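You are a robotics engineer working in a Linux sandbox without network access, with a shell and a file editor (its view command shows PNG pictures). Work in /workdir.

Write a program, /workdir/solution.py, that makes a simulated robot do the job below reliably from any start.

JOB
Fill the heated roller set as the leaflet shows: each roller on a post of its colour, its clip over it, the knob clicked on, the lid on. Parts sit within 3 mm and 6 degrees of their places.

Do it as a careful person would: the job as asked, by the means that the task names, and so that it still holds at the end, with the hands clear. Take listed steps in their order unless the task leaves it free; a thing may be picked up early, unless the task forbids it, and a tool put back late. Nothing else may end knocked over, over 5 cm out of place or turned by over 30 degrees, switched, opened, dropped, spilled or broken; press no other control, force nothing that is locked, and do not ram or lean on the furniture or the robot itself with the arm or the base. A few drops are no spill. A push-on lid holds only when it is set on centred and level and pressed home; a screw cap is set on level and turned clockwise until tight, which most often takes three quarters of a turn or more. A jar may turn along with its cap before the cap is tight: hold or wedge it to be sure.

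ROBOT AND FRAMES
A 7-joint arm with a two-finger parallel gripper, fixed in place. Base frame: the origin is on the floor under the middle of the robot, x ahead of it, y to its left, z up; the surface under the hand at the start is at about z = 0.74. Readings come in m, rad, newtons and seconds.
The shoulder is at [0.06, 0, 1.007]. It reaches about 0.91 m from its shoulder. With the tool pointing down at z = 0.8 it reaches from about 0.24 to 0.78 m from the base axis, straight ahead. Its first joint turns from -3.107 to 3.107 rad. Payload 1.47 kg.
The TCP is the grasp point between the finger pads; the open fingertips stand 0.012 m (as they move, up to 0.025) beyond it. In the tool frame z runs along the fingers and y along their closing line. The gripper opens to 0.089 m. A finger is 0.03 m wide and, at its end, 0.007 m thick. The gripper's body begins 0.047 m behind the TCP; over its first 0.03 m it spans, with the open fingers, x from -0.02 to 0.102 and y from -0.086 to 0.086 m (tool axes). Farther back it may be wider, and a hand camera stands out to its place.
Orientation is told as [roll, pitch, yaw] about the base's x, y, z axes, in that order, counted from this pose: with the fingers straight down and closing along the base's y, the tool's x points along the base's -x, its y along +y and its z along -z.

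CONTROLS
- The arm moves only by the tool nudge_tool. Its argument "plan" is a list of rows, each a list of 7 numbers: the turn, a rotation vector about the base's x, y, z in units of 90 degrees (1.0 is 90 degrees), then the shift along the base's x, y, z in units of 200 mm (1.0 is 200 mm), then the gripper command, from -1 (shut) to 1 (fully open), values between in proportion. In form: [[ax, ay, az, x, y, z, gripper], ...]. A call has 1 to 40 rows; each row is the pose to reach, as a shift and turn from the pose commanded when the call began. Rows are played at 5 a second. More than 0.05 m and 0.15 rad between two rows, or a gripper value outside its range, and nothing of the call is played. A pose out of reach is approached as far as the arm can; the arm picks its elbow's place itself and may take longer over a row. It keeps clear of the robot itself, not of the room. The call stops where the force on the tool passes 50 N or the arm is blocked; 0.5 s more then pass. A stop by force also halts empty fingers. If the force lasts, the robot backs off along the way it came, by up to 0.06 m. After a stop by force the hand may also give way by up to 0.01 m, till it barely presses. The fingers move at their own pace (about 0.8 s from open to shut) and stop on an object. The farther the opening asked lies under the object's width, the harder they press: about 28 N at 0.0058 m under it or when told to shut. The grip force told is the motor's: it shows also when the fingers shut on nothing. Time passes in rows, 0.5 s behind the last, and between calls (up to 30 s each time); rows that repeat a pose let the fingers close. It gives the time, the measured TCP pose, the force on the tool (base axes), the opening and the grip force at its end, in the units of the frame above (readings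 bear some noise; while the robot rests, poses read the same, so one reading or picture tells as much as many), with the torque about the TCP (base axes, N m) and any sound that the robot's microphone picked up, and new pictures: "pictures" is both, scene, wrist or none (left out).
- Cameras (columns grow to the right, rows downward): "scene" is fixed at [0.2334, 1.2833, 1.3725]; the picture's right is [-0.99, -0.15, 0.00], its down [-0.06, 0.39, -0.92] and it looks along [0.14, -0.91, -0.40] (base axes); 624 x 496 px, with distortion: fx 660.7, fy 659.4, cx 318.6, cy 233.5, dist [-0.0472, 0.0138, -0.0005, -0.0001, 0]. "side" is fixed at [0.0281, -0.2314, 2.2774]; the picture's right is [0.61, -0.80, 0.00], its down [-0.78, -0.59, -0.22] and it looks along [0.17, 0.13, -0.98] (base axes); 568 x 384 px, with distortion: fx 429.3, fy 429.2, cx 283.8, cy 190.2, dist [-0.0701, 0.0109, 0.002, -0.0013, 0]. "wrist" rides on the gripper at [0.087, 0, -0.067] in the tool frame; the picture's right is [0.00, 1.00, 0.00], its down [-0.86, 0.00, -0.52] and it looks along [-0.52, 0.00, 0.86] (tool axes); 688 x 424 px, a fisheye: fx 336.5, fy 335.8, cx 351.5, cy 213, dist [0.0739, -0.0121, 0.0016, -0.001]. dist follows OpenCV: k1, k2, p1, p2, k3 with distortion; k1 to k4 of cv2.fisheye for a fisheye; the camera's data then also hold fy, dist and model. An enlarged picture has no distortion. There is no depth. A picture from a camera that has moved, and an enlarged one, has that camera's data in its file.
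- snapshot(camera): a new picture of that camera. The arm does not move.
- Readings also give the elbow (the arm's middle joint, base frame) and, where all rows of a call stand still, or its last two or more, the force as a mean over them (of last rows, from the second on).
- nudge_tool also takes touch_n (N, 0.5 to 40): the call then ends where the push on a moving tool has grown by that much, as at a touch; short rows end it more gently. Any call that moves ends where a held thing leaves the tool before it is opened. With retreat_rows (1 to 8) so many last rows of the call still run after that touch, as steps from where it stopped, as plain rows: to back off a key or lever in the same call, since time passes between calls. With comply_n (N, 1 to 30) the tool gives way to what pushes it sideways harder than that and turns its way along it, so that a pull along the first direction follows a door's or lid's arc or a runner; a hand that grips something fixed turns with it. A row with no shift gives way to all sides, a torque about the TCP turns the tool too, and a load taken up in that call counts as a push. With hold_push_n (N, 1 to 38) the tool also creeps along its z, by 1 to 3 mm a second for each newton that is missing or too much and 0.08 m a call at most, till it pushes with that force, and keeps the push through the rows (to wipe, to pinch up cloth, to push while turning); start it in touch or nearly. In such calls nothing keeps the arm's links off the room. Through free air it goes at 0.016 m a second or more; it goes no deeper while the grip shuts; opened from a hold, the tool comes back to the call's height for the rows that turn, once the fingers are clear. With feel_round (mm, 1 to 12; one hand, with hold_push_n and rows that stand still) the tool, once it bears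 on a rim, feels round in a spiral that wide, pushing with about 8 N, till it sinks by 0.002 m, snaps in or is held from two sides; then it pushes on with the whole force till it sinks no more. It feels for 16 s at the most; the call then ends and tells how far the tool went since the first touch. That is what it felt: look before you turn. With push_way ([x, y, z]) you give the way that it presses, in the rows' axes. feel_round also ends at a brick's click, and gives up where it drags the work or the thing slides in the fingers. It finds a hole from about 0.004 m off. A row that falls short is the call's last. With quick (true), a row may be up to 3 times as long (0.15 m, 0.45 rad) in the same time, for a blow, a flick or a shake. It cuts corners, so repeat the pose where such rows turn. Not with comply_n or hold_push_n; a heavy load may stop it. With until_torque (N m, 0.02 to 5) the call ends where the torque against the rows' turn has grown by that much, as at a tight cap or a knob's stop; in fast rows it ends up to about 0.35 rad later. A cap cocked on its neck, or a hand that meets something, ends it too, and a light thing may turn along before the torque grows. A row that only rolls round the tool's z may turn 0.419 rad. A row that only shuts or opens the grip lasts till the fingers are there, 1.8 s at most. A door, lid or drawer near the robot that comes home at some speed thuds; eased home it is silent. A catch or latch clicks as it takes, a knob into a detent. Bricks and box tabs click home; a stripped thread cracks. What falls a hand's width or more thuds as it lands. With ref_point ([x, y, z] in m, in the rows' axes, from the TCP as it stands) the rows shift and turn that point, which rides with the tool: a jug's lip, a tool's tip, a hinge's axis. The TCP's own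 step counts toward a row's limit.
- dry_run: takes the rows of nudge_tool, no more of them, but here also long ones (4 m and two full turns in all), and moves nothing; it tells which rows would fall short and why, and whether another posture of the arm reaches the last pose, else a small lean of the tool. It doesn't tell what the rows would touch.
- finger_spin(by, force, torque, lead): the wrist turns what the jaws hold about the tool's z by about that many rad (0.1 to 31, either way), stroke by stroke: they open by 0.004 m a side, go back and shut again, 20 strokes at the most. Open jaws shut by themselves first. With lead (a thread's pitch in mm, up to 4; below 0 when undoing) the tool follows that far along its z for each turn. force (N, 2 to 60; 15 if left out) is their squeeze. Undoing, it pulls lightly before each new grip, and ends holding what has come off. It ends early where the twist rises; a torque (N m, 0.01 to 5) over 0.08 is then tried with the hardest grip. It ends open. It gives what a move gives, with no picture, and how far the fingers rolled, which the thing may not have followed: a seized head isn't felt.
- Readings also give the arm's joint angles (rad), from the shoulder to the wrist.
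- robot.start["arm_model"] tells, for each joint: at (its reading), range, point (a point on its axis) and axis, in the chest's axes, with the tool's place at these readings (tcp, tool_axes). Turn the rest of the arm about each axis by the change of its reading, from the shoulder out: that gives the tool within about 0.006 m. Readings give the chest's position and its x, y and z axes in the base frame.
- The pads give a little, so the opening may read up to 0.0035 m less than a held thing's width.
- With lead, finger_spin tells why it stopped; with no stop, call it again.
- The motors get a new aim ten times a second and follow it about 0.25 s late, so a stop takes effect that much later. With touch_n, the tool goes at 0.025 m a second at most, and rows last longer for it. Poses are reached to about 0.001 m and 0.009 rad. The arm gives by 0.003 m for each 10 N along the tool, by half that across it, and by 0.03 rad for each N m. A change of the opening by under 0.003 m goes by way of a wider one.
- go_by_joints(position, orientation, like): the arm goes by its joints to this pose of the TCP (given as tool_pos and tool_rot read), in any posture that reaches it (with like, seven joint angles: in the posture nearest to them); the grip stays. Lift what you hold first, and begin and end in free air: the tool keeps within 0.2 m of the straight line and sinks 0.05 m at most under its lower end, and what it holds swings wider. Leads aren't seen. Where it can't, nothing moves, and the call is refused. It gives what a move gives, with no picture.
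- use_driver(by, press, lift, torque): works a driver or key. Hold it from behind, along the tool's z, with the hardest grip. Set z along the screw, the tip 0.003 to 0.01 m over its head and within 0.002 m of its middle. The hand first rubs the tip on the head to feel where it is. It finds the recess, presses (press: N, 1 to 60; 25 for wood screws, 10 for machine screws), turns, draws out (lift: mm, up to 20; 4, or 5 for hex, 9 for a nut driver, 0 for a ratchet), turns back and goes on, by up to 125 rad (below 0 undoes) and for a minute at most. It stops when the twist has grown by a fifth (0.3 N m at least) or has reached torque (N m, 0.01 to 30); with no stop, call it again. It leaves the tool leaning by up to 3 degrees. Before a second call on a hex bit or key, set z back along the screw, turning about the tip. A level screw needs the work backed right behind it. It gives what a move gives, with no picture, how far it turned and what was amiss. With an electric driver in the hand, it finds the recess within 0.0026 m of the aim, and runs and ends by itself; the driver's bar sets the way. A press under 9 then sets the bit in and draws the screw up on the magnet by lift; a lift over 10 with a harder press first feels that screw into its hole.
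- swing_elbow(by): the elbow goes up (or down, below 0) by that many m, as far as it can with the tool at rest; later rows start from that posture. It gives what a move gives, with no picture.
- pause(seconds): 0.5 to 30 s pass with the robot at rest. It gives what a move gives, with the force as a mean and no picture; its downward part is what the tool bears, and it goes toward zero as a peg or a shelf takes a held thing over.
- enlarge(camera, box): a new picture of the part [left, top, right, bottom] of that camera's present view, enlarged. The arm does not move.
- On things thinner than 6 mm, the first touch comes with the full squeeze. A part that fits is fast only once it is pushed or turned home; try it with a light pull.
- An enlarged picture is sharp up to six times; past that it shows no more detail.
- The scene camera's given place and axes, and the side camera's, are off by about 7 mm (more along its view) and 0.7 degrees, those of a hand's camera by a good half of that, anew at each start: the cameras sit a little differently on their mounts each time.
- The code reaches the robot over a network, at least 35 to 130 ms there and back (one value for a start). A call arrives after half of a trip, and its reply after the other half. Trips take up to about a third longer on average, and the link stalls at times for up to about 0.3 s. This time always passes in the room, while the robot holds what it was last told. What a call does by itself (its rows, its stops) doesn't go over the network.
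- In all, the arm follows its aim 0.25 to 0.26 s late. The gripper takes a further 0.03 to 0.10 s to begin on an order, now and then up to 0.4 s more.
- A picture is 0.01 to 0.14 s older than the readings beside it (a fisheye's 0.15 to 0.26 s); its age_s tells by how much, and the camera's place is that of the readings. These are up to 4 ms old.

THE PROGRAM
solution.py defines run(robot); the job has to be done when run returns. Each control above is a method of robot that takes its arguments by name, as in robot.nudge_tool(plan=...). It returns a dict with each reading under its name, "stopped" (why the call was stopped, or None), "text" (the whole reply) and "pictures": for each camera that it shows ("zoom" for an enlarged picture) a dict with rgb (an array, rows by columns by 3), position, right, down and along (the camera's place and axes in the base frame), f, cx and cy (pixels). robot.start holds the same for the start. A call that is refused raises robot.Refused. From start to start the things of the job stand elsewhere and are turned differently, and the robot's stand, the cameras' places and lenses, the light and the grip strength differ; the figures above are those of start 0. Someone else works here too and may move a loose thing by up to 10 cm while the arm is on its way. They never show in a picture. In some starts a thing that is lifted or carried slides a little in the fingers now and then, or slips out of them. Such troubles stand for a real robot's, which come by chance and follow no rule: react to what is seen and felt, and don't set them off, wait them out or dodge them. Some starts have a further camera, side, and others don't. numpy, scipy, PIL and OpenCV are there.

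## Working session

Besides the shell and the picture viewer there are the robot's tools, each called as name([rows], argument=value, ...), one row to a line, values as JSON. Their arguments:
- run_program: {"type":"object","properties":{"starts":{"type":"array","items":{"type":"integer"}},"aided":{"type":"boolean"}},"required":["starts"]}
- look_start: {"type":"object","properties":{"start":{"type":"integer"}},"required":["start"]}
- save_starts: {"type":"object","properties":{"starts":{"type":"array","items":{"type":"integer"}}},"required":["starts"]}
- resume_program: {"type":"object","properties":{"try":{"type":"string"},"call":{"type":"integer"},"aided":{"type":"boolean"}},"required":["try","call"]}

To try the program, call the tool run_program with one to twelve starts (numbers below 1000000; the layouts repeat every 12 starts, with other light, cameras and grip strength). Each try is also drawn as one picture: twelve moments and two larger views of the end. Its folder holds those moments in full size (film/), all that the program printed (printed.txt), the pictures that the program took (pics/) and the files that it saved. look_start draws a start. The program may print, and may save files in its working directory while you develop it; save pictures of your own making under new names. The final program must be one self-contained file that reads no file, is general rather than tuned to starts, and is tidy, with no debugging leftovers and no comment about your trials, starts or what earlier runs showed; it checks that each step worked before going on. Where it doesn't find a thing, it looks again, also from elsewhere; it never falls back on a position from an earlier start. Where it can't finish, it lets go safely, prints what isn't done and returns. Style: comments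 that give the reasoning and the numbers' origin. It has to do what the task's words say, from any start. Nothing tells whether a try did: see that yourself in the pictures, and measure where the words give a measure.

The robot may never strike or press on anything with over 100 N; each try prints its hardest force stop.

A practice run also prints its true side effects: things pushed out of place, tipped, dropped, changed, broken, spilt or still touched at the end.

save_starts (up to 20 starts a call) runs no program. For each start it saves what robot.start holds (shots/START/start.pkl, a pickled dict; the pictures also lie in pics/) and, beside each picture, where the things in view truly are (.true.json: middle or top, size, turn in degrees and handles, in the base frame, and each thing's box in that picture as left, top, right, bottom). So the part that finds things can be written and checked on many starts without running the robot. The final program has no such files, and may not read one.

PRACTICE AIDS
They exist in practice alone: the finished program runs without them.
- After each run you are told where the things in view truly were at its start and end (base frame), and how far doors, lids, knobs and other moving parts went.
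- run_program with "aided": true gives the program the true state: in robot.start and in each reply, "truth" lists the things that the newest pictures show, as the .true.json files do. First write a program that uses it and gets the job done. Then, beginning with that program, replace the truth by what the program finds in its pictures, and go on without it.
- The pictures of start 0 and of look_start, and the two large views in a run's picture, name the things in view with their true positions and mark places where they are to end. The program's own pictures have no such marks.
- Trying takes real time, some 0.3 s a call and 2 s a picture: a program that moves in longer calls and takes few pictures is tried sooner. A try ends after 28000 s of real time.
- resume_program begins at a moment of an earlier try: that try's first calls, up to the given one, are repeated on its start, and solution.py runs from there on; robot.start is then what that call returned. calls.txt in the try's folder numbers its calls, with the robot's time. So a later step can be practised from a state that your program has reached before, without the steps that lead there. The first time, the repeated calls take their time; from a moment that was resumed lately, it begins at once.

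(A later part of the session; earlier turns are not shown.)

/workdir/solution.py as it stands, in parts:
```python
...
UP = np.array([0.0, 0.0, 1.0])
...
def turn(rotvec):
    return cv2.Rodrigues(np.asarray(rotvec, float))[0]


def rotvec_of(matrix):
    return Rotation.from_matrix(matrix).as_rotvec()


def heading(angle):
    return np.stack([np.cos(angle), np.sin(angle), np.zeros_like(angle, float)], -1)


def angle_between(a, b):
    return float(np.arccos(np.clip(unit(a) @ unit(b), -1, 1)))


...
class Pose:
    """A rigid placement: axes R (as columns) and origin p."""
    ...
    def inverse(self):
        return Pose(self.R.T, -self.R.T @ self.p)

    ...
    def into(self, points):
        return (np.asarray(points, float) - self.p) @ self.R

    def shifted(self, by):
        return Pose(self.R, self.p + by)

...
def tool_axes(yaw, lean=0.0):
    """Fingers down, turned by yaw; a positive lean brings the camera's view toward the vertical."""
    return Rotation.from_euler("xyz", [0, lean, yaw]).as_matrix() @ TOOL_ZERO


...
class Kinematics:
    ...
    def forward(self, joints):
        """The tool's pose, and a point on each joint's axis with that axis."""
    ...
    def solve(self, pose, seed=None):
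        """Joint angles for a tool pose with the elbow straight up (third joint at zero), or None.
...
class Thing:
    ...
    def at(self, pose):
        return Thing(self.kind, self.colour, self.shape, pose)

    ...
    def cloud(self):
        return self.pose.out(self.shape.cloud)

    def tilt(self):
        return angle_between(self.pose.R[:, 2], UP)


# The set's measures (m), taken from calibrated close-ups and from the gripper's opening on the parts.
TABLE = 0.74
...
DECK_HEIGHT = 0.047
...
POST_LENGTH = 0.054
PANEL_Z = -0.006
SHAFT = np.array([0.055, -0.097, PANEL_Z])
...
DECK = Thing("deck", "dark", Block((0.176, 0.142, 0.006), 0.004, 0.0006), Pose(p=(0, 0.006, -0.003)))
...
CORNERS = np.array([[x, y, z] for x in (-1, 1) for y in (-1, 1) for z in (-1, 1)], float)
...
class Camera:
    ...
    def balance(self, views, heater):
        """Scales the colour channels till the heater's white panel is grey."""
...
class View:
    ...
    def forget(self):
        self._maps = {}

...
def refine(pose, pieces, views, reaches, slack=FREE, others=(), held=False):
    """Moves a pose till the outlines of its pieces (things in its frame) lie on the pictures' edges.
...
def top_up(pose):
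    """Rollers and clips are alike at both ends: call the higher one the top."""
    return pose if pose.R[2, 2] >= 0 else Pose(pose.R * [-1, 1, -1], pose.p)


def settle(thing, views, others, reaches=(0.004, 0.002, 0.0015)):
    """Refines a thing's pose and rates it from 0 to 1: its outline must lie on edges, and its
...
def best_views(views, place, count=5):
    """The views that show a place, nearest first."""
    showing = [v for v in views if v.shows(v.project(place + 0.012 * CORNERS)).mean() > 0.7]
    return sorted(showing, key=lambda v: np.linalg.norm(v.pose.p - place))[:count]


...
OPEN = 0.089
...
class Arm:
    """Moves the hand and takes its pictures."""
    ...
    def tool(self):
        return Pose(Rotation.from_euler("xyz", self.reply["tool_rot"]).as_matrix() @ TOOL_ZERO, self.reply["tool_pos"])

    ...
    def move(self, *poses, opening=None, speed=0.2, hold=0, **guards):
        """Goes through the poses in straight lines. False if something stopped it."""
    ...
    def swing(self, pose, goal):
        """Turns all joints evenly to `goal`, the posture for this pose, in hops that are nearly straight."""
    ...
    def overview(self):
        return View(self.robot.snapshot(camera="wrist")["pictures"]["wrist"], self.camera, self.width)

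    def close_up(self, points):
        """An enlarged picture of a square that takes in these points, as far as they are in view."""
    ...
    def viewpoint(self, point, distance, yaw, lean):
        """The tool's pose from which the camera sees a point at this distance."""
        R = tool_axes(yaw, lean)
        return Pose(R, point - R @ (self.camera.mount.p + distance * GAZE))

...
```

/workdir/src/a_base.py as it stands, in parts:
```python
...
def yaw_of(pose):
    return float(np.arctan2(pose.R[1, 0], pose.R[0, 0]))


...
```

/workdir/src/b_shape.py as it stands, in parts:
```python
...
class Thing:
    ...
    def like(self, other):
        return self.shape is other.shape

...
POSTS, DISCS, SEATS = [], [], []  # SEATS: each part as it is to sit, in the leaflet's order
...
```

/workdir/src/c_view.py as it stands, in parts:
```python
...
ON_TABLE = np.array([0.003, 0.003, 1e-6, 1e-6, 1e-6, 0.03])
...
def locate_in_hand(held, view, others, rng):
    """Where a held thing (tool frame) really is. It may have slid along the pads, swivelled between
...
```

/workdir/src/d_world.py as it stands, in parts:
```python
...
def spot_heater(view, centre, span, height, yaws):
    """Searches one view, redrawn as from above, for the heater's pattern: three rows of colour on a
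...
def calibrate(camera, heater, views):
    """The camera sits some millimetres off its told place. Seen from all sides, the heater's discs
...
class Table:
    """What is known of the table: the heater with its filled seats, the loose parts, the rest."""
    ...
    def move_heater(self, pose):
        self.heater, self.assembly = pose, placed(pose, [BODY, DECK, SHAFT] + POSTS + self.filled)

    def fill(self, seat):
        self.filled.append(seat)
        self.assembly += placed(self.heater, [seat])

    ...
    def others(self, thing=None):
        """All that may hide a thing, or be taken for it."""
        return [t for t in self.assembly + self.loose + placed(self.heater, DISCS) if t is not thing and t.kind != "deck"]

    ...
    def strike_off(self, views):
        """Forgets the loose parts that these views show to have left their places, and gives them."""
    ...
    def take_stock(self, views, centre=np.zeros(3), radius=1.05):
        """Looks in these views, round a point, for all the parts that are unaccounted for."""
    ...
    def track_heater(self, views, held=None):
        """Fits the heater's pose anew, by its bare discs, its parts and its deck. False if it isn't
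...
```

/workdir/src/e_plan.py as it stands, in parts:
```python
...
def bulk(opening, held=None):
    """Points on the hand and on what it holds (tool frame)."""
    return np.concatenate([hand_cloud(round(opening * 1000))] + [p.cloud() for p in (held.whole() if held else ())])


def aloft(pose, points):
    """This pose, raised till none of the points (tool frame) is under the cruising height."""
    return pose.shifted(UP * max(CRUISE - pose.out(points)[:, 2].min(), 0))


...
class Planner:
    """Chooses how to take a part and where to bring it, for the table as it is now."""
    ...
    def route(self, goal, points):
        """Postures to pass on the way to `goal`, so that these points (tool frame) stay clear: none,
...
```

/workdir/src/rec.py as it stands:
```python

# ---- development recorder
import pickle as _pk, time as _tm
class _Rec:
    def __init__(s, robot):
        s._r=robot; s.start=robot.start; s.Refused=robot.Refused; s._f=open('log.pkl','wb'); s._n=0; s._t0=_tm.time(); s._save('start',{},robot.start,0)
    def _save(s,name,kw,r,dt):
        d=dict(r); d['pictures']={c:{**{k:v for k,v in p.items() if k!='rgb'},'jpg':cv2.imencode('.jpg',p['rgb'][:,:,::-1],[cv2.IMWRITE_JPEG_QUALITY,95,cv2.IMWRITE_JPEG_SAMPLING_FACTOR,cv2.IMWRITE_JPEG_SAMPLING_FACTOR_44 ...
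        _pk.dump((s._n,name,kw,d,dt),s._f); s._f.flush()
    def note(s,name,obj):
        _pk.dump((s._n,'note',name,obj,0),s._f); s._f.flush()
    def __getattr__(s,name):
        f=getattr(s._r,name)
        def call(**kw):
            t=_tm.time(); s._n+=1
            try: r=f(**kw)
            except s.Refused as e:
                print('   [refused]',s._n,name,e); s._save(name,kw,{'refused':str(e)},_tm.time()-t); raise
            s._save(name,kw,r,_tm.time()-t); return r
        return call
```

View /workdir/v/a.png

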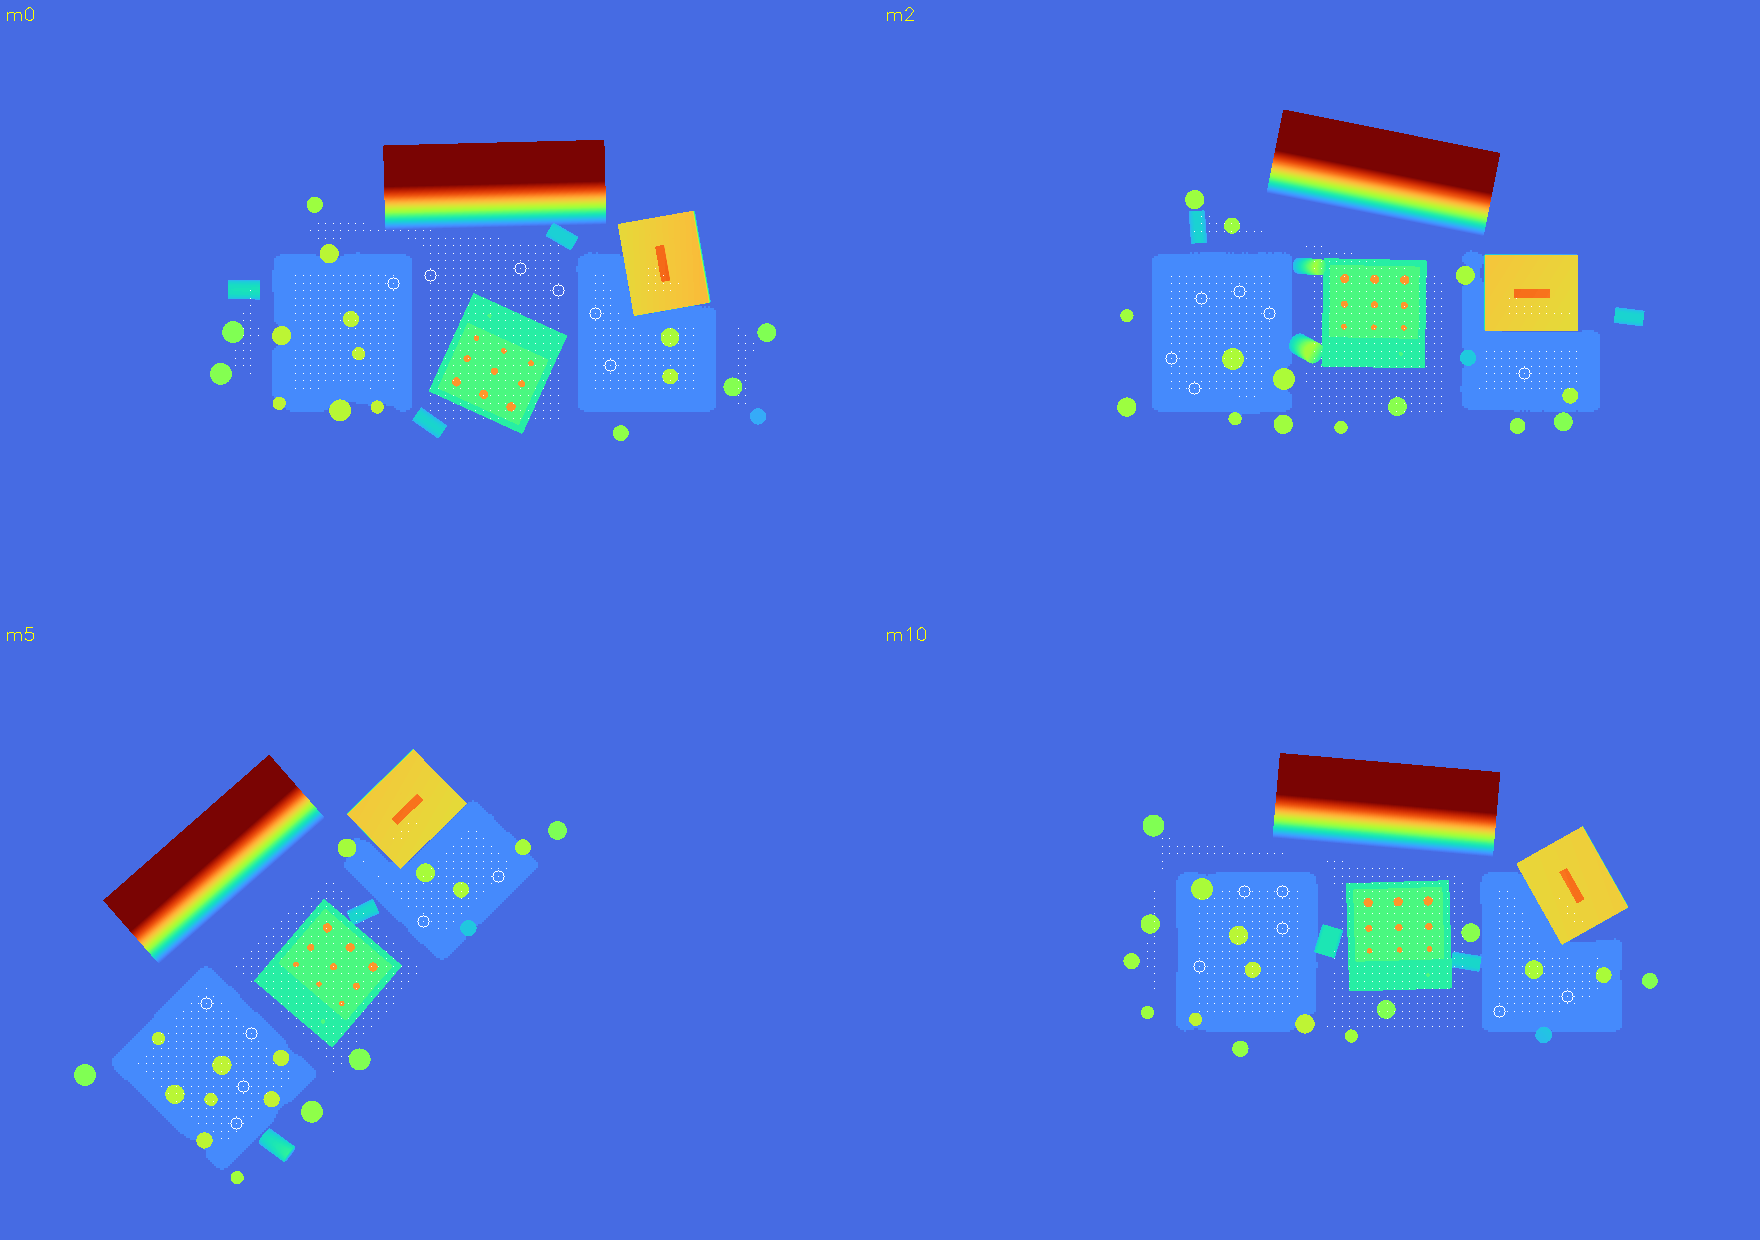

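```bash
cd /workdir && cat > src/g_job.py <<'E'


# ---------------------------------------------------------------- the job

# How far above its seat a part first meets the post, roller, shaft or rollers that it goes over.
ENTRY = dict(roller=POST_LENGTH, clip=0.062, knob=SHAFT.shape.length, lid=0.062 - PANEL_Z)


class Stuck(Exception):
    """The job can't go on."""


class Job:
    def __init__(self, robot):
        self.arm, self.rng = Arm(robot), np.random.default_rng(0)
        self.table = None
        self.held = None  # what is in the hand, in the tool's frame

    def log(self, *words):  #D
        arm = self.arm  #D
        print(arm.robot._n, arm.reply["time"], *words, "| F", arm.force, "w", arm.width, arm.reply["stopped"] or "", flush=True)  #D

    # ------------------------------------------------------------ getting about

    def rise(self, speed=0.15):
        pose = aloft(self.arm.aim, bulk(self.arm.width, self.held))
        if pose.p[2] > self.arm.aim.p[2] + 0.003:
            self.arm.move(pose, speed=speed)

    def travel(self, pose):
        """Goes to a pose by way of the cruising height. False if it can't be reached."""
        arm, goal = self.arm, self.arm.model.solve(pose)
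        if goal is None:
            return False
        self.rise()
        if self.table:
            for via in Planner(arm, self.table).route(goal, bulk(arm.width, self.held)):
                self.log("via", np.round(via, 2))  #D
                arm.swing(arm.model.forward(via)[0], via)
        return arm.swing(pose, goal)

    # ------------------------------------------------------------ looking

    def survey(self, offset=0.0):
        """Pictures of all that the arm can reach, from two arcs 0.48 above the table."""
        arm, views = self.arm, []
        stations = list(enumerate(np.radians(np.arange(-80, 101, 15)) + offset))
        for n, bearing in stations[::1 if arm.model.bearing(arm.tool.p) < 0.2 else -1]:
            radius, lean = (0.44, 0.45) if n % 2 else (0.62, 0.66)
            R = tool_axes(np.pi + bearing, lean)
            eye = arm.model.shoulder * [1, 1, 0] + radius * heading(bearing) + (TABLE + 0.48) * UP
            if self.travel(Pose(R, eye - R @ arm.camera.mount.p)):
                views.append(arm.overview())
        return views

    def look_round(self, place):
        """Pictures of one part of the table, from four sides."""
        arm, views = self.arm, []
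        bearing = arm.model.bearing(place)
        away = np.clip(np.linalg.norm((place - arm.model.shoulder)[:2]), 0.42, 0.64)
        for out, aside in ((-0.02, 0.13), (0.1, 0.06), (0.1, -0.06), (-0.02, -0.13)):
            eye = arm.model.shoulder * [1, 1, 0] + turn(bearing * UP) @ [away + out, aside, TABLE + 0.4]
            ahead = np.arctan2((place - eye) @ heading(bearing), 0.4)
            R = tool_axes(np.pi + bearing, np.clip(0.4 + ahead, 0.15, 1.0))
            if self.travel(Pose(R, eye - R @ arm.camera.mount.p)):
                views.append(arm.overview())
        return views

    def get_to_know(self):
        """Finds the heater, calibrates the camera on it, then finds all else."""
        arm, views = self.arm, []
        arm.move(arm.aim.shifted(UP * max(TABLE + 0.38 - arm.aim.p[2], 0)), opening=OPEN)  # over the leaflet
        for offset in (0.0, -0.65, 0.65):
            views += self.survey(offset)
            spotted = [spot_heater(view, view.pose.p, 0.25, TABLE + DECK_HEIGHT, np.arange(0, 2 * np.pi, 0.1))
                       for view in views[-13:]]
            heater, score = max(spotted, key=lambda pair: pair[1], default=(None, 0))
            self.log("heater", score)  #D
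            if score < 0.3:
                continue
            close = []
            for yaw, lean, distance in ((2.6, 0, 0.26), (1.3, 0.6, 0.24), (0, -0.1, 0.27), (-1.3, 0.43, 0.32), (-2.6, 0, 0.3)):
                if self.travel(arm.viewpoint(heater.p, distance, arm.model.bearing(heater.p) + np.pi + yaw, lean)):
                    close.append(arm.close_up(heater.p + 0.11 * heading(np.arange(12) * np.pi / 6)))
            arm.camera.balance(close, heater)
            for view in views:
                view.forget()
            heater, error = calibrate(arm.camera, heater, close + best_views(views, heater.p, 7))
            self.log("calibrated", error, heater.p, np.degrees(yaw_of(heater)), arm.camera.error.p, rotvec_of(arm.camera.error.R))  #D
            arm.robot.note("cal", (arm.camera.gain, arm.camera.error.R, arm.camera.error.p, heater.R, heater.p))  #D
            if error < 0.0005:
                self.table = Table(heater, views, self.rng)
                return
        raise Stuck("the heater wasn't found")

    def search(self, place=None, offset=0.0):
        """Takes stock anew, round one place or everywhere."""
        self.log("search", place)  #D
        self.rise()
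        self.arm.move(opening=OPEN)
        views = self.survey(offset) if place is None else self.look_round(place)
        self.table.strike_off(views)
        self.table.take_stock(views, *(() if place is None else (place, 0.3)))

    def find_heater_again(self):
        arm, table = self.arm, self.table
        for yaw in (0.0, 1.3, -1.3):
            if self.travel(arm.viewpoint(table.heater.p, 0.4, arm.model.bearing(table.heater.p) + np.pi + yaw, 0.4)):
                view = arm.overview()
                pose, score = spot_heater(view, table.heater.p, 0.15, table.heater.p[2], np.arange(0, 2 * np.pi, 0.05))
                self.log("heater again", score, pose.p)  #D
                if score > 0.15:
                    table.move_heater(refine(pose, [DECK], [view], (0.01, 0.005), ON_TABLE)[0])
                    if table.track_heater([view]):
                        return
        raise Stuck("the heater is no longer to be seen")

    def look_closely(self, thing, views):
        """The loose thing as these views show it, or None if it isn't there."""
        table = self.table
        seen = settle(thing, views, table.others(thing), (0.005, 0.003, 0.0015, 0.001))
        self.log("look", thing, np.round(seen.pose.p, 4), np.round((seen.pose.p - thing.pose.p) * 1e3, 1), np.round(np.degrees(rotvec_of(seen.pose.R @ thing.pose.R.T)), 1), round(seen.match, 2))  #D
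        self.arm.robot.note("look", (seen.kind, seen.colour, seen.pose.R, seen.pose.p, thing.pose.R, thing.pose.p))  #D
        table.loose.remove(thing)
        if seen.match < 0.3:
            return None
        table.loose.append(seen)
        return seen

    # ------------------------------------------------------------ taking a part

    def pick(self, thing, grasp):
        """True when the part is in the hand."""
        arm, table = self.arm, self.table
        pose = thing.pose @ grasp.tool
        self.log("PICK", thing, np.round(thing.pose.p, 3), "tilt", round(np.degrees(thing.tilt())), "hand", round(np.degrees(angle_between(pose.R[:, 2], -UP))), "cost", round(grasp.cost, 2), grasp.opening)  #D
        if not self.travel(aloft(pose, bulk(grasp.opening))):
            return False
        views = [arm.overview()]
        gone = table.strike_off(views)
        if gone:
            self.log("gone", *gone)  #D
            self.search(gone[0].pose.p)
            return False
        over = thing.cloud()[:, 2].max() + 0.015 - pose.out(bulk(grasp.opening))[:, 2].min()
        arm.move(pose.shifted(over * UP), opening=grasp.opening, speed=0.15)
        views.append(arm.close_up(thing.pose.out((thing.shape.half + 0.01) * CORNERS)))
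        seen = self.look_closely(thing, views)
        if seen is None:
            self.search(thing.pose.p)
            return False
        pose = seen.pose @ grasp.tool
        arm.move(pose.shifted((over - 0.009) * UP))
        lag = (arm.aim.p - arm.tool.p) * [0.7, 0.7, 0]
        arm.move(pose.shifted(lag), touch_n=5)
        self.log("down", np.round((arm.tool.p - pose.p) * 1e3, 1), np.round(lag * 1e3, 1))  #D
        if np.linalg.norm(arm.tool.p - pose.p) > 0.005:
            self.rise()
            return False
        arm.move(opening=0)
        self.log("shut", np.round((arm.tool.p - pose.p) * 1e3, 1), grasp.width, arm.reply["finger_force"])  #D
        table.loose.remove(seen)
        if abs(arm.width - grasp.width) > 0.006:
            arm.move(opening=grasp.opening)
            self.search(seen.pose.p)
            return False
        self.held = seen.at(arm.tool.inverse() @ seen.pose)
        self.held.pose.p[1] = 0
        self.rise()
        return True

    # ------------------------------------------------------------ putting it in its place

    def holding(self):
        return self.arm.width > 0.008

    def deliver(self):
        """Brings the held part to a seat or, for a better grasp, to a spot on the table."""
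        arm, table = self.arm, self.table
        landing = Planner(arm, table).landing(self.held, arm.width + 0.001)
        self.log("landing", landing and (round(landing.cost, 2), landing.seat and landing.seat.pose.p, np.round(landing.pose.p, 3)))  #D
        if landing is None:
            raise Stuck("no landing")
        goal = landing.pose @ self.held.pose.inverse()
        if self.holding():
            self.travel(aloft(goal, bulk(arm.width, self.held)))
        entry = ENTRY[self.held.kind] if landing.seat else 0.005
        if self.holding():
            arm.move(goal.shifted((entry + 0.015) * UP), speed=0.15)
        if not self.holding():
            self.log("LOST")  #D
            self.held = None
            self.search(arm.tool.p)
            return
        view = arm.close_up(np.r_[arm.tool.out(self.held.cloud()), table.assembly[1].cloud()])
        before = self.held
        self.held = locate_in_hand(self.held, view, table.others(), self.rng)
        self.log("in hand", np.round((self.held.pose.p - before.pose.p) * 1e3, 2), np.round(np.degrees(rotvec_of(self.held.pose.R @ before.pose.R.T)), 1), round(self.held.match, 2))  #D
        arm.robot.note("held", (before.kind, before.colour, self.held.pose.R, self.held.pose.p, before.pose.R, before.pose.p, table.heater.R, table.heater.p, [SEATS.index(s) for s in table.filled]))  #D
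        pose = landing.pose
        if landing.seat:
            pose = table.heater.inverse() @ pose
            table.track_heater([view], self.held.at(view.tool @ self.held.pose))
            pose = table.heater @ pose
        goal = pose @ self.held.pose.inverse()
        foot = self.held.pose.out(self.held.pose.into([0, 0, 0]) * 0 - pose.R[2] * self.held.shape.half[2])
        arm.move(goal.shifted((entry + 0.006) * UP))
        lag = (goal.out(foot) - arm.tool.out(foot)) * [0.7, 0.7, 0]
        self.log("lag", np.round(lag * 1e3, 2), np.round(rotvec_of(arm.tool.R @ goal.R.T) * 1e3))  #D
        for height in (entry + 0.002, entry - 0.006, entry / 2, 0.004, -0.004) if entry > 0.02 else (entry + 0.002, entry - 0.003, -0.004):
            arrived = arm.move(goal.shifted(lag + height * UP), touch_n=10)
            self.log("  at", np.round((arm.tool.out(foot) - goal.out(foot)) * 1e3, 2), arm.reply["moment"], arm.reply["text"] if "click" in arm.reply["text"] else "")  #D
            if not arrived:
                break
        if landing.seat and (self.held.kind == "knob" or arm.tool.p[2] - goal.p[2] > 0.003):
            arm.move(hold=5, hold_push_n=25, feel_round=3, push_way=[0, 0, -1])
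            self.log("  felt", np.round((arm.tool.out(foot) - goal.out(foot)) * 1e3, 2), arm.reply["text"])  #D
        part, self.held = self.held.at(arm.tool @ self.held.pose), None
        arm.move(opening=arm.width + 0.001 + (LET_GO if landing.seat else 0.016))
        self.rise(0.1)
        arm.close_up(part.pose.out((part.shape.half + 0.02) * CORNERS))  #D
        if landing.seat:
            table.fill(landing.seat)
        else:
            table.loose.append(part.at(top_up(part.pose)))

    def fit_one(self, seat):
        """Gets one part of this seat's sort onto the heater."""
        table, count = self.table, len(self.table.filled)
        for attempt in range(6):
            if not any(seat.like(thing) for thing in table.loose):
                self.search(offset=0.13 * attempt)
            planner = Planner(self.arm, table)
            options = [(planner.grasp(thing), thing) for thing in table.loose if seat.like(thing)]
            grasp, thing = min((o for o in options if o[0]), key=lambda option: option[0].cost, default=(None, None))
            if grasp is None:
                self.log("NO GRASP", seat)  #D
                return False
            if self.pick(thing, grasp):
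                self.deliver()
            if len(table.filled) > count:
                return True
        return False


def run(robot):
    robot = _Rec(robot)  #D
    job = Job(robot)
    try:  #D
        job.get_to_know()
        for seat in SEATS:
            job.fit_one(seat)
        job.look_round(job.table.heater.p)
    except Exception:  #D
        import traceback; print(traceback.format_exc())  #D
    print("real", _tm.time() - robot._t0, " " * 3000)  #D
E
cat > build.sh <<'E'
#!/bin/bash
cd /workdir
if [ "$1" = final ]; then cat src/[a-k]_*.py | grep -v '#D$' > solution.py; else cat src/[a-k]_*.py src/rec.py $1 > solution.py; fi
python -c "import solution"
E
chmod +x build.sh; ./build.sh
```

```text
(no output)
```

run_program(starts=[9,7,4])

```text
start 9: the program ran to its end; ended at 1284 s after 1065 calls; force stops 0; side effects: none; picture: runs/010_start9/film.png
truly, at the start (base frame, m): roller heater middle [0.414, -0.155, 0.79], turned -93.0 degrees; small heated roller middle [0.423, 0.265, 0.779], turned 79.0 degrees; small roller clip middle [0.474, -0.677, 0.768], turned 30.0 degrees; small heated roller middle [0.263, 0.05, 0.771], turned 103.0 degrees; small roller clip middle [0.382, -0.437, 0.776], turned 108.0 degrees; small heated roller middle [0.33, -0.012, 0.771], turned -75.0 degrees; small roller clip middle [0.3, -0.653, 0.768], turned -50.0 degrees; medium heated roller middle [0.606, -0.12, 0.771], turned -99.0 degrees; medium roller clip middle [0.481, -0.346, 0.776], turned -125.0 degrees; medium heated roller middle [0.449, 0.347, 0.771], turned 27.0 degrees; medium roller clip middle [0.456, -0.507, 0.776], turned -11.0 degrees; medium heated roller middle [0.724, 0.199, 0.771], turned 144.0 degrees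; medium roller clip middle [0.44, -0.433, 0.776], turned 54.0 degrees; large heated roller middle [0.425, 0.072, 0.779], turned 91.0 degrees; large roller clip middle [0.275, 0.207, 0.757], turned 0.0 degrees; large heated roller middle [0.486, 0.283, 0.779], turned 8.0 degrees
truly, at the end (base frame, m): roller heater middle [0.411, -0.151, 0.79], turned -94.0 degrees; small heated roller middle [0.387, -0.09, 0.819], turned 39.0 degrees; small roller clip middle [0.391, -0.09, 0.816], turned -91.0 degrees; small heated roller middle [0.379, -0.21, 0.819], turned 97.0 degrees; small roller clip middle [0.385, -0.151, 0.816], turned -94.0 degrees; small heated roller middle [0.383, -0.15, 0.819], turned -113.0 degrees; small roller clip middle [0.382, -0.211, 0.816], turned -93.0 degrees; medium heated roller middle [0.606, -0.12, 0.771], turned -99.0 degrees; medium roller clip middle [0.524, 0.131, 0.776], turned -119.0 degrees; medium heated roller middle [0.449, 0.347, 0.771], turned 27.0 degrees; medium roller clip middle [0.456, -0.507, 0.776], turned -11.0 degrees; medium heated roller middle [0.724, 0.199, 0.771], turned 144.0 degrees; medium roller clip middle [0.44, -0.433, 0.776], turned 54.0 degrees; large heated roller middle [0.478, -0.156, 0.819], turned 24.0 degrees; large roller clip middle [0.486, -0.096, 0.816], turned -94.0 degrees; large heated roller middle [0.474, -0.215, 0.819], turned 161.0 degrees

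start 7: the program ran to its end; ended at 667 s after 534 calls; force stops 0; side effects: none; picture: runs/010_start7/film.png
truly, at the start (base frame, m): roller heater middle [0.363, 0.266, 0.79], turned -141.0 degrees; small heated roller middle [0.001, 0.662, 0.771], turned 146.0 degrees; small roller clip middle [0.616, 0.032, 0.776], turned 127.0 degrees; small heated roller middle [0.03, 0.518, 0.779], turned -178.0 degrees; small roller clip middle [0.64, -0.143, 0.768], turned -9.0 degrees; small heated roller middle [0.056, 0.411, 0.771], turned 82.0 degrees; small roller clip middle [0.494, 0.371, 0.768], turned -55.0 degrees; medium heated roller middle [0.339, 0.675, 0.771], turned 79.0 degrees; medium roller clip middle [0.566, -0.077, 0.776], turned -97.0 degrees; medium heated roller middle [-0.077, 0.584, 0.771], turned -35.0 degrees; medium roller clip middle [0.475, -0.028, 0.768], turned -118.0 degrees; medium heated roller middle [0.123, 0.47, 0.779], turned -36.0 degrees; medium roller clip middle [0.595, 0.326, 0.755], turned -56.0 degrees; large heated roller middle [0.398, 0.478, 0.771], turned 124.0 degrees; large roller clip middle [0.247, 0.783, 0.768], turned 114.0 degrees; large heated roller middle [0.165, 0.311, 0.771], turned 155.0 degrees
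truly, at the end (base frame, m): roller heater middle [0.362, 0.265, 0.79], turned -140.0 degrees; small heated roller middle [0.39, 0.325, 0.819], turned 93.0 degrees; small roller clip middle [0.347, 0.282, 0.816], turned -143.0 degrees; small heated roller middle [0.298, 0.248, 0.819], turned 136.0 degrees; small roller clip middle [0.3, 0.244, 0.816], turned -147.0 degrees; small heated roller middle [0.344, 0.286, 0.819], turned 17.0 degrees; small roller clip middle [0.392, 0.324, 0.816], turned -139.0 degrees; medium heated roller middle [0.327, 0.214, 0.819], turned 0.0 degrees; medium roller clip middle [0.422, 0.289, 0.816], turned -140.0 degrees; medium heated roller middle [0.42, 0.291, 0.819], turned -123.0 degrees; medium roller clip middle [0.374, 0.25, 0.816], turned -140.0 degrees; medium heated roller middle [0.373, 0.252, 0.819], turned -96.0 degrees; medium roller clip middle [0.329, 0.213, 0.816], turned 43.0 degrees; large heated roller middle [0.452, 0.251, 0.819], turned 83.0 degrees; large roller clip middle [0.454, 0.248, 0.816], turned -140.0 degrees; large heated roller middle [0.406, 0.213, 0.819], turned 115.0 degrees

start 4: the program ran to its end; ended at 798 s after 675 calls; force stops 0; side effects: none; picture: runs/010_start4/film.png
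truly, at the start (base frame, m): roller heater middle [0.521, 0.313, 0.79], turned 42.0 degrees; small heated roller middle [0.389, 0.216, 0.771], turned 132.0 degrees; small roller clip middle [0.91, -0.062, 0.768], turned -117.0 degrees; small heated roller middle [0.211, 0.659, 0.771], turned -110.0 degrees; small roller clip middle [0.827, -0.148, 0.768], turned -63.0 degrees; small heated roller middle [0.267, 0.37, 0.779], turned 164.0 degrees; small roller clip middle [0.619, 0.152, 0.776], turned 150.0 degrees; medium heated roller middle [0.107, 0.583, 0.771], turned 72.0 degrees; medium roller clip middle [0.717, 0.175, 0.776], turned -103.0 degrees; medium heated roller middle [0.548, 0.508, 0.771], turned -145.0 degrees; medium roller clip middle [0.477, 0.143, 0.768], turned 62.0 degrees; medium heated roller middle [0.196, 0.598, 0.779], turned -146.0 degrees; medium roller clip middle [0.67, 0.108, 0.776], turned -164.0 degrees; large heated roller middle [0.276, 0.523, 0.779], turned -72.0 degrees; large roller clip middle [0.476, 0.675, 0.768], turned -106.0 degrees; large heated roller middle [0.368, 0.643, 0.779], turned -78.0 degrees
truly, at the end (base frame, m): roller heater middle [0.521, 0.313, 0.79], turned 42.0 degrees; small heated roller middle [0.54, 0.293, 0.819], turned 115.0 degrees; small roller clip middle [0.494, 0.254, 0.816], turned 43.0 degrees; small heated roller middle [0.585, 0.333, 0.819], turned -124.0 degrees; small roller clip middle [0.584, 0.334, 0.816], turned 41.0 degrees; small heated roller middle [0.495, 0.252, 0.819], turned 145.0 degrees; small roller clip middle [0.538, 0.295, 0.816], turned 40.0 degrees; medium heated roller middle [0.555, 0.366, 0.819], turned 42.0 degrees; medium roller clip middle [0.553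, 0.369, 0.816], turned 42.0 degrees; medium heated roller middle [0.465, 0.286, 0.819], turned -125.0 degrees; medium roller clip middle [0.464, 0.288, 0.816], turned 42.0 degrees; medium heated roller middle [0.509, 0.326, 0.819], turned -152.0 degrees; medium roller clip middle [0.506, 0.329, 0.816], turned 38.0 degrees; large heated roller middle [0.52, 0.404, 0.819], turned -136.0 degrees; large roller clip middle [0.476, 0.675, 0.768], turned -106.0 degrees; large heated roller middle [0.431, 0.323, 0.819], turned -138.0 degrees
```

```bash
cd /workdir && ls && wc -l src/*.py && cat build.sh && cat src/g_job.py
```

```text
build.sh
cal.pkl
cal0.py
cal_wrist.pkl
cal_zoom.pkl
dev.py
g.py
logs.py
mont.py
pics
runs
shots
solution.py
src
start0
t1.py
t2.py
t3.py
t4.py
t5.py
t6.py
t7.py
t8.py
t9.py
v
  138 src/a_base.py
  234 src/b_shape.py
  422 src/c_view.py
  221 src/d_world.py
  266 src/e_plan.py
   99 src/f_arm.py
  256 src/g_job.py
   20 src/rec.py
   36 src/x1.py
   30 src/x2.py
   24 src/x3.py
 1746 total
#!/bin/bash
cd /workdir
if [ "$1" = final ]; then cat src/[a-k]_*.py | grep -v '#D$' > solution.py; else cat src/[a-k]_*.py src/rec.py $1 > solution.py; fi
python -c "import solution"


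# ---------------------------------------------------------------- the job

# How far above its seat a part first meets the post, roller, shaft or rollers that it goes over.
ENTRY = dict(roller=POST_LENGTH, clip=0.062, knob=SHAFT.shape.length, lid=0.062 - PANEL_Z)


class Stuck(Exception):
    """The job can't go on."""


class Job:
    def __init__(self, robot):
        self.arm, self.rng = Arm(robot), np.random.default_rng(0)
        self.table = None
        self.held = None  # what is in the hand, in the tool's frame

    def log(self, *words):  #D
        arm = self.arm  #D
        print(arm.robot._n, arm.reply["time"], *words, "| F", arm.force, "w", arm.width, arm.reply["stopped"] or "", flush=True)  #D

    # ------------------------------------------------------------ getting about

    def rise(self, speed=0.15):
        pose = aloft(self.arm.aim, bulk(self.arm.width, self.held))
        if pose.p[2] > self.arm.aim.p[2] + 0.003:
            self.arm.move(pose, speed=speed)

    def travel(self, pose):
        """Goes to a pose by way of the cruising height. False if it can't be reached."""
        arm, goal = self.arm, self.arm.model.solve(pose)
        if goal is None:
            return False
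        self.rise()
        if self.table:
            for via in Planner(arm, self.table).route(goal, bulk(arm.width, self.held)):
                self.log("via", np.round(via, 2))  #D
                arm.swing(arm.model.forward(via)[0], via)
        return arm.swing(pose, goal)

    # ------------------------------------------------------------ looking

    def survey(self, offset=0.0):
        """Pictures of all that the arm can reach, from two arcs 0.48 above the table."""
        arm, views = self.arm, []
        stations = list(enumerate(np.radians(np.arange(-80, 101, 15)) + offset))
        for n, bearing in stations[::1 if arm.model.bearing(arm.tool.p) < 0.2 else -1]:
            radius, lean = (0.44, 0.45) if n % 2 else (0.62, 0.66)
            R = tool_axes(np.pi + bearing, lean)
            eye = arm.model.shoulder * [1, 1, 0] + radius * heading(bearing) + (TABLE + 0.48) * UP
            if self.travel(Pose(R, eye - R @ arm.camera.mount.p)):
                views.append(arm.overview())
        return views

    def look_round(self, place):
        """Pictures of one part of the table, from four sides."""
        arm, views = self.arm, []
        bearing = arm.model.bearing(place)
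        away = np.clip(np.linalg.norm((place - arm.model.shoulder)[:2]), 0.42, 0.64)
        for out, aside in ((-0.02, 0.13), (0.1, 0.06), (0.1, -0.06), (-0.02, -0.13)):
            eye = arm.model.shoulder * [1, 1, 0] + turn(bearing * UP) @ [away + out, aside, TABLE + 0.4]
            ahead = np.arctan2((place - eye) @ heading(bearing), 0.4)
            R = tool_axes(np.pi + bearing, np.clip(0.4 + ahead, 0.15, 1.0))
            if self.travel(Pose(R, eye - R @ arm.camera.mount.p)):
                views.append(arm.overview())
        return views

    def get_to_know(self):
        """Finds the heater, calibrates the camera on it, then finds all else."""
        arm, views = self.arm, []
        arm.move(arm.aim.shifted(UP * max(TABLE + 0.38 - arm.aim.p[2], 0)), opening=OPEN)  # over the leaflet
        for offset in (0.0, -0.65, 0.65):
            views += self.survey(offset)
            spotted = [spot_heater(view, view.pose.p, 0.25, TABLE + DECK_HEIGHT, np.arange(0, 2 * np.pi, 0.1))
                       for view in views[-13:]]
            heater, score = max(spotted, key=lambda pair: pair[1], default=(None, 0))
            self.log("heater", score)  #D
            if score < 0.3:
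                continue
            close = []
            for yaw, lean, distance in ((2.6, 0, 0.26), (1.3, 0.6, 0.24), (0, -0.1, 0.27), (-1.3, 0.43, 0.32), (-2.6, 0, 0.3)):
                if self.travel(arm.viewpoint(heater.p, distance, arm.model.bearing(heater.p) + np.pi + yaw, lean)):
                    close.append(arm.close_up(heater.p + 0.11 * heading(np.arange(12) * np.pi / 6)))
            arm.camera.balance(close, heater)
            for view in views:
                view.forget()
            heater, error = calibrate(arm.camera, heater, close + best_views(views, heater.p, 7))
            self.log("calibrated", error, heater.p, np.degrees(yaw_of(heater)), arm.camera.error.p, rotvec_of(arm.camera.error.R))  #D
            arm.robot.note("cal", (arm.camera.gain, arm.camera.error.R, arm.camera.error.p, heater.R, heater.p))  #D
            if error < 0.0005:
                self.table = Table(heater, views, self.rng)
                return
        raise Stuck("the heater wasn't found")

    def search(self, place=None, offset=0.0):
        """Takes stock anew, round one place or everywhere."""
        self.log("search", place)  #D
        self.rise()
        self.arm.move(opening=OPEN)
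        views = self.survey(offset) if place is None else self.look_round(place)
        self.table.strike_off(views)
        self.table.take_stock(views, *(() if place is None else (place, 0.3)))

    def find_heater_again(self):
        arm, table = self.arm, self.table
        for yaw in (0.0, 1.3, -1.3):
            if self.travel(arm.viewpoint(table.heater.p, 0.4, arm.model.bearing(table.heater.p) + np.pi + yaw, 0.4)):
                view = arm.overview()
                pose, score = spot_heater(view, table.heater.p, 0.15, table.heater.p[2], np.arange(0, 2 * np.pi, 0.05))
                self.log("heater again", score, pose.p)  #D
                if score > 0.15:
                    table.move_heater(refine(pose, [DECK], [view], (0.01, 0.005), ON_TABLE)[0])
                    if table.track_heater([view]):
                        return
        raise Stuck("the heater is no longer to be seen")

    def look_closely(self, thing, views):
        """The loose thing as these views show it, or None if it isn't there."""
        table = self.table
        seen = settle(thing, views, table.others(thing), (0.005, 0.003, 0.0015, 0.001))
        self.log("look", thing, np.round(seen.pose.p, 4), np.round((seen.pose.p - thing.pose.p) * 1e3, 1), np.round(np.degrees(rotvec_of(seen.pose.R @ thing.pose.R.T)), 1), round(seen.match, 2))  #D
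        self.arm.robot.note("look", (seen.kind, seen.colour, seen.pose.R, seen.pose.p, thing.pose.R, thing.pose.p))  #D
        table.loose.remove(thing)
        if seen.match < 0.3:
            return None
        table.loose.append(seen)
        return seen

    # ------------------------------------------------------------ taking a part

    def pick(self, thing, grasp):
        """True when the part is in the hand."""
        arm, table = self.arm, self.table
        pose = thing.pose @ grasp.tool
        self.log("PICK", thing, np.round(thing.pose.p, 3), "tilt", round(np.degrees(thing.tilt())), "hand", round(np.degrees(angle_between(pose.R[:, 2], -UP))), "cost", round(grasp.cost, 2), grasp.opening)  #D
        if not self.travel(aloft(pose, bulk(grasp.opening))):
            return False
        views = [arm.overview()]
        gone = table.strike_off(views)
        if gone:
            self.log("gone", *gone)  #D
            self.search(gone[0].pose.p)
            return False
        over = thing.cloud()[:, 2].max() + 0.015 - pose.out(bulk(grasp.opening))[:, 2].min()
        arm.move(pose.shifted(over * UP), opening=grasp.opening, speed=0.15)
        views.append(arm.close_up(thing.pose.out((thing.shape.half + 0.01) * CORNERS)))
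        seen = self.look_closely(thing, views)
        if seen is None:
            self.search(thing.pose.p)
            return False
        pose = seen.pose @ grasp.tool
        arm.move(pose.shifted((over - 0.009) * UP))
        lag = (arm.aim.p - arm.tool.p) * [0.7, 0.7, 0]
        arm.move(pose.shifted(lag), touch_n=5)
        self.log("down", np.round((arm.tool.p - pose.p) * 1e3, 1), np.round(lag * 1e3, 1))  #D
        if np.linalg.norm(arm.tool.p - pose.p) > 0.005:
            self.rise()
            return False
        arm.move(opening=0)
        self.log("shut", np.round((arm.tool.p - pose.p) * 1e3, 1), grasp.width, arm.reply["finger_force"])  #D
        table.loose.remove(seen)
        if abs(arm.width - grasp.width) > 0.006:
            arm.move(opening=grasp.opening)
            self.search(seen.pose.p)
            return False
        self.held = seen.at(arm.tool.inverse() @ seen.pose)
        self.held.pose.p[1] = 0
        self.rise()
        return True

    # ------------------------------------------------------------ putting it in its place

    def holding(self):
        return self.arm.width > 0.008

    def deliver(self):
        """Brings the held part to a seat or, for a better grasp, to a spot on the table."""
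        arm, table = self.arm, self.table
        landing = Planner(arm, table).landing(self.held, arm.width + 0.001)
        self.log("landing", landing and (round(landing.cost, 2), landing.seat and landing.seat.pose.p, np.round(landing.pose.p, 3)))  #D
        if landing is None:
            raise Stuck("no landing")
        goal = landing.pose @ self.held.pose.inverse()
        if self.holding():
            self.travel(aloft(goal, bulk(arm.width, self.held)))
        entry = ENTRY[self.held.kind] if landing.seat else 0.005
        if self.holding():
            arm.move(goal.shifted((entry + 0.015) * UP), speed=0.15)
        if not self.holding():
            self.log("LOST")  #D
            self.held = None
            self.search(arm.tool.p)
            return
        view = arm.close_up(np.r_[arm.tool.out(self.held.cloud()), table.assembly[1].cloud()])
        before = self.held
        self.held = locate_in_hand(self.held, view, table.others(), self.rng)
        self.log("in hand", np.round((self.held.pose.p - before.pose.p) * 1e3, 2), np.round(np.degrees(rotvec_of(self.held.pose.R @ before.pose.R.T)), 1), round(self.held.match, 2))  #D
        arm.robot.note("held", (before.kind, before.colour, self.held.pose.R, self.held.pose.p, before.pose.R, before.pose.p, table.heater.R, table.heater.p, [SEATS.index(s) for s in table.filled]))  #D
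        pose = landing.pose
        if landing.seat:
            pose = table.heater.inverse() @ pose
            table.track_heater([view], self.held.at(view.tool @ self.held.pose))
            pose = table.heater @ pose
        goal = pose @ self.held.pose.inverse()
        foot = self.held.pose.out(self.held.pose.into([0, 0, 0]) * 0 - pose.R[2] * self.held.shape.half[2])
        arm.move(goal.shifted((entry + 0.006) * UP))
        lag = (goal.out(foot) - arm.tool.out(foot)) * [0.7, 0.7, 0]
        self.log("lag", np.round(lag * 1e3, 2), np.round(rotvec_of(arm.tool.R @ goal.R.T) * 1e3))  #D
        for height in (entry + 0.002, entry - 0.006, entry / 2, 0.004, -0.004) if entry > 0.02 else (entry + 0.002, entry - 0.003, -0.004):
            arrived = arm.move(goal.shifted(lag + height * UP), touch_n=10)
            self.log("  at", np.round((arm.tool.out(foot) - goal.out(foot)) * 1e3, 2), arm.reply["moment"], arm.reply["text"] if "click" in arm.reply["text"] else "")  #D
            if not arrived:
                break
        if landing.seat and (self.held.kind == "knob" or arm.tool.p[2] - goal.p[2] > 0.003):
            arm.move(hold=5, hold_push_n=25, feel_round=3, push_way=[0, 0, -1])
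            self.log("  felt", np.round((arm.tool.out(foot) - goal.out(foot)) * 1e3, 2), arm.reply["text"])  #D
        part, self.held = self.held.at(arm.tool @ self.held.pose), None
        arm.move(opening=arm.width + 0.001 + (LET_GO if landing.seat else 0.016))
        self.rise(0.1)
        arm.close_up(part.pose.out((part.shape.half + 0.02) * CORNERS))  #D
        if landing.seat:
            table.fill(landing.seat)
        else:
            table.loose.append(part.at(top_up(part.pose)))

    def fit_one(self, seat):
        """Gets one part of this seat's sort onto the heater."""
        table, count = self.table, len(self.table.filled)
        for attempt in range(6):
            if not any(seat.like(thing) for thing in table.loose):
                self.search(offset=0.13 * attempt)
            planner = Planner(self.arm, table)
            options = [(planner.grasp(thing), thing) for thing in table.loose if seat.like(thing)]
            grasp, thing = min((o for o in options if o[0]), key=lambda option: option[0].cost, default=(None, None))
            if grasp is None:
                self.log("NO GRASP", seat)  #D
                return False
            if self.pick(thing, grasp):
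                self.deliver()
            if len(table.filled) > count:
                return True
        return False


def run(robot):
    robot = _Rec(robot)  #D
    job = Job(robot)
    try:  #D
        job.get_to_know()
        for seat in SEATS:
            job.fit_one(seat)
        job.look_round(job.table.heater.p)
    except Exception:  #D
        import traceback; print(traceback.format_exc())  #D
    print("real", _tm.time() - robot._t0, " " * 3000)  #D
```

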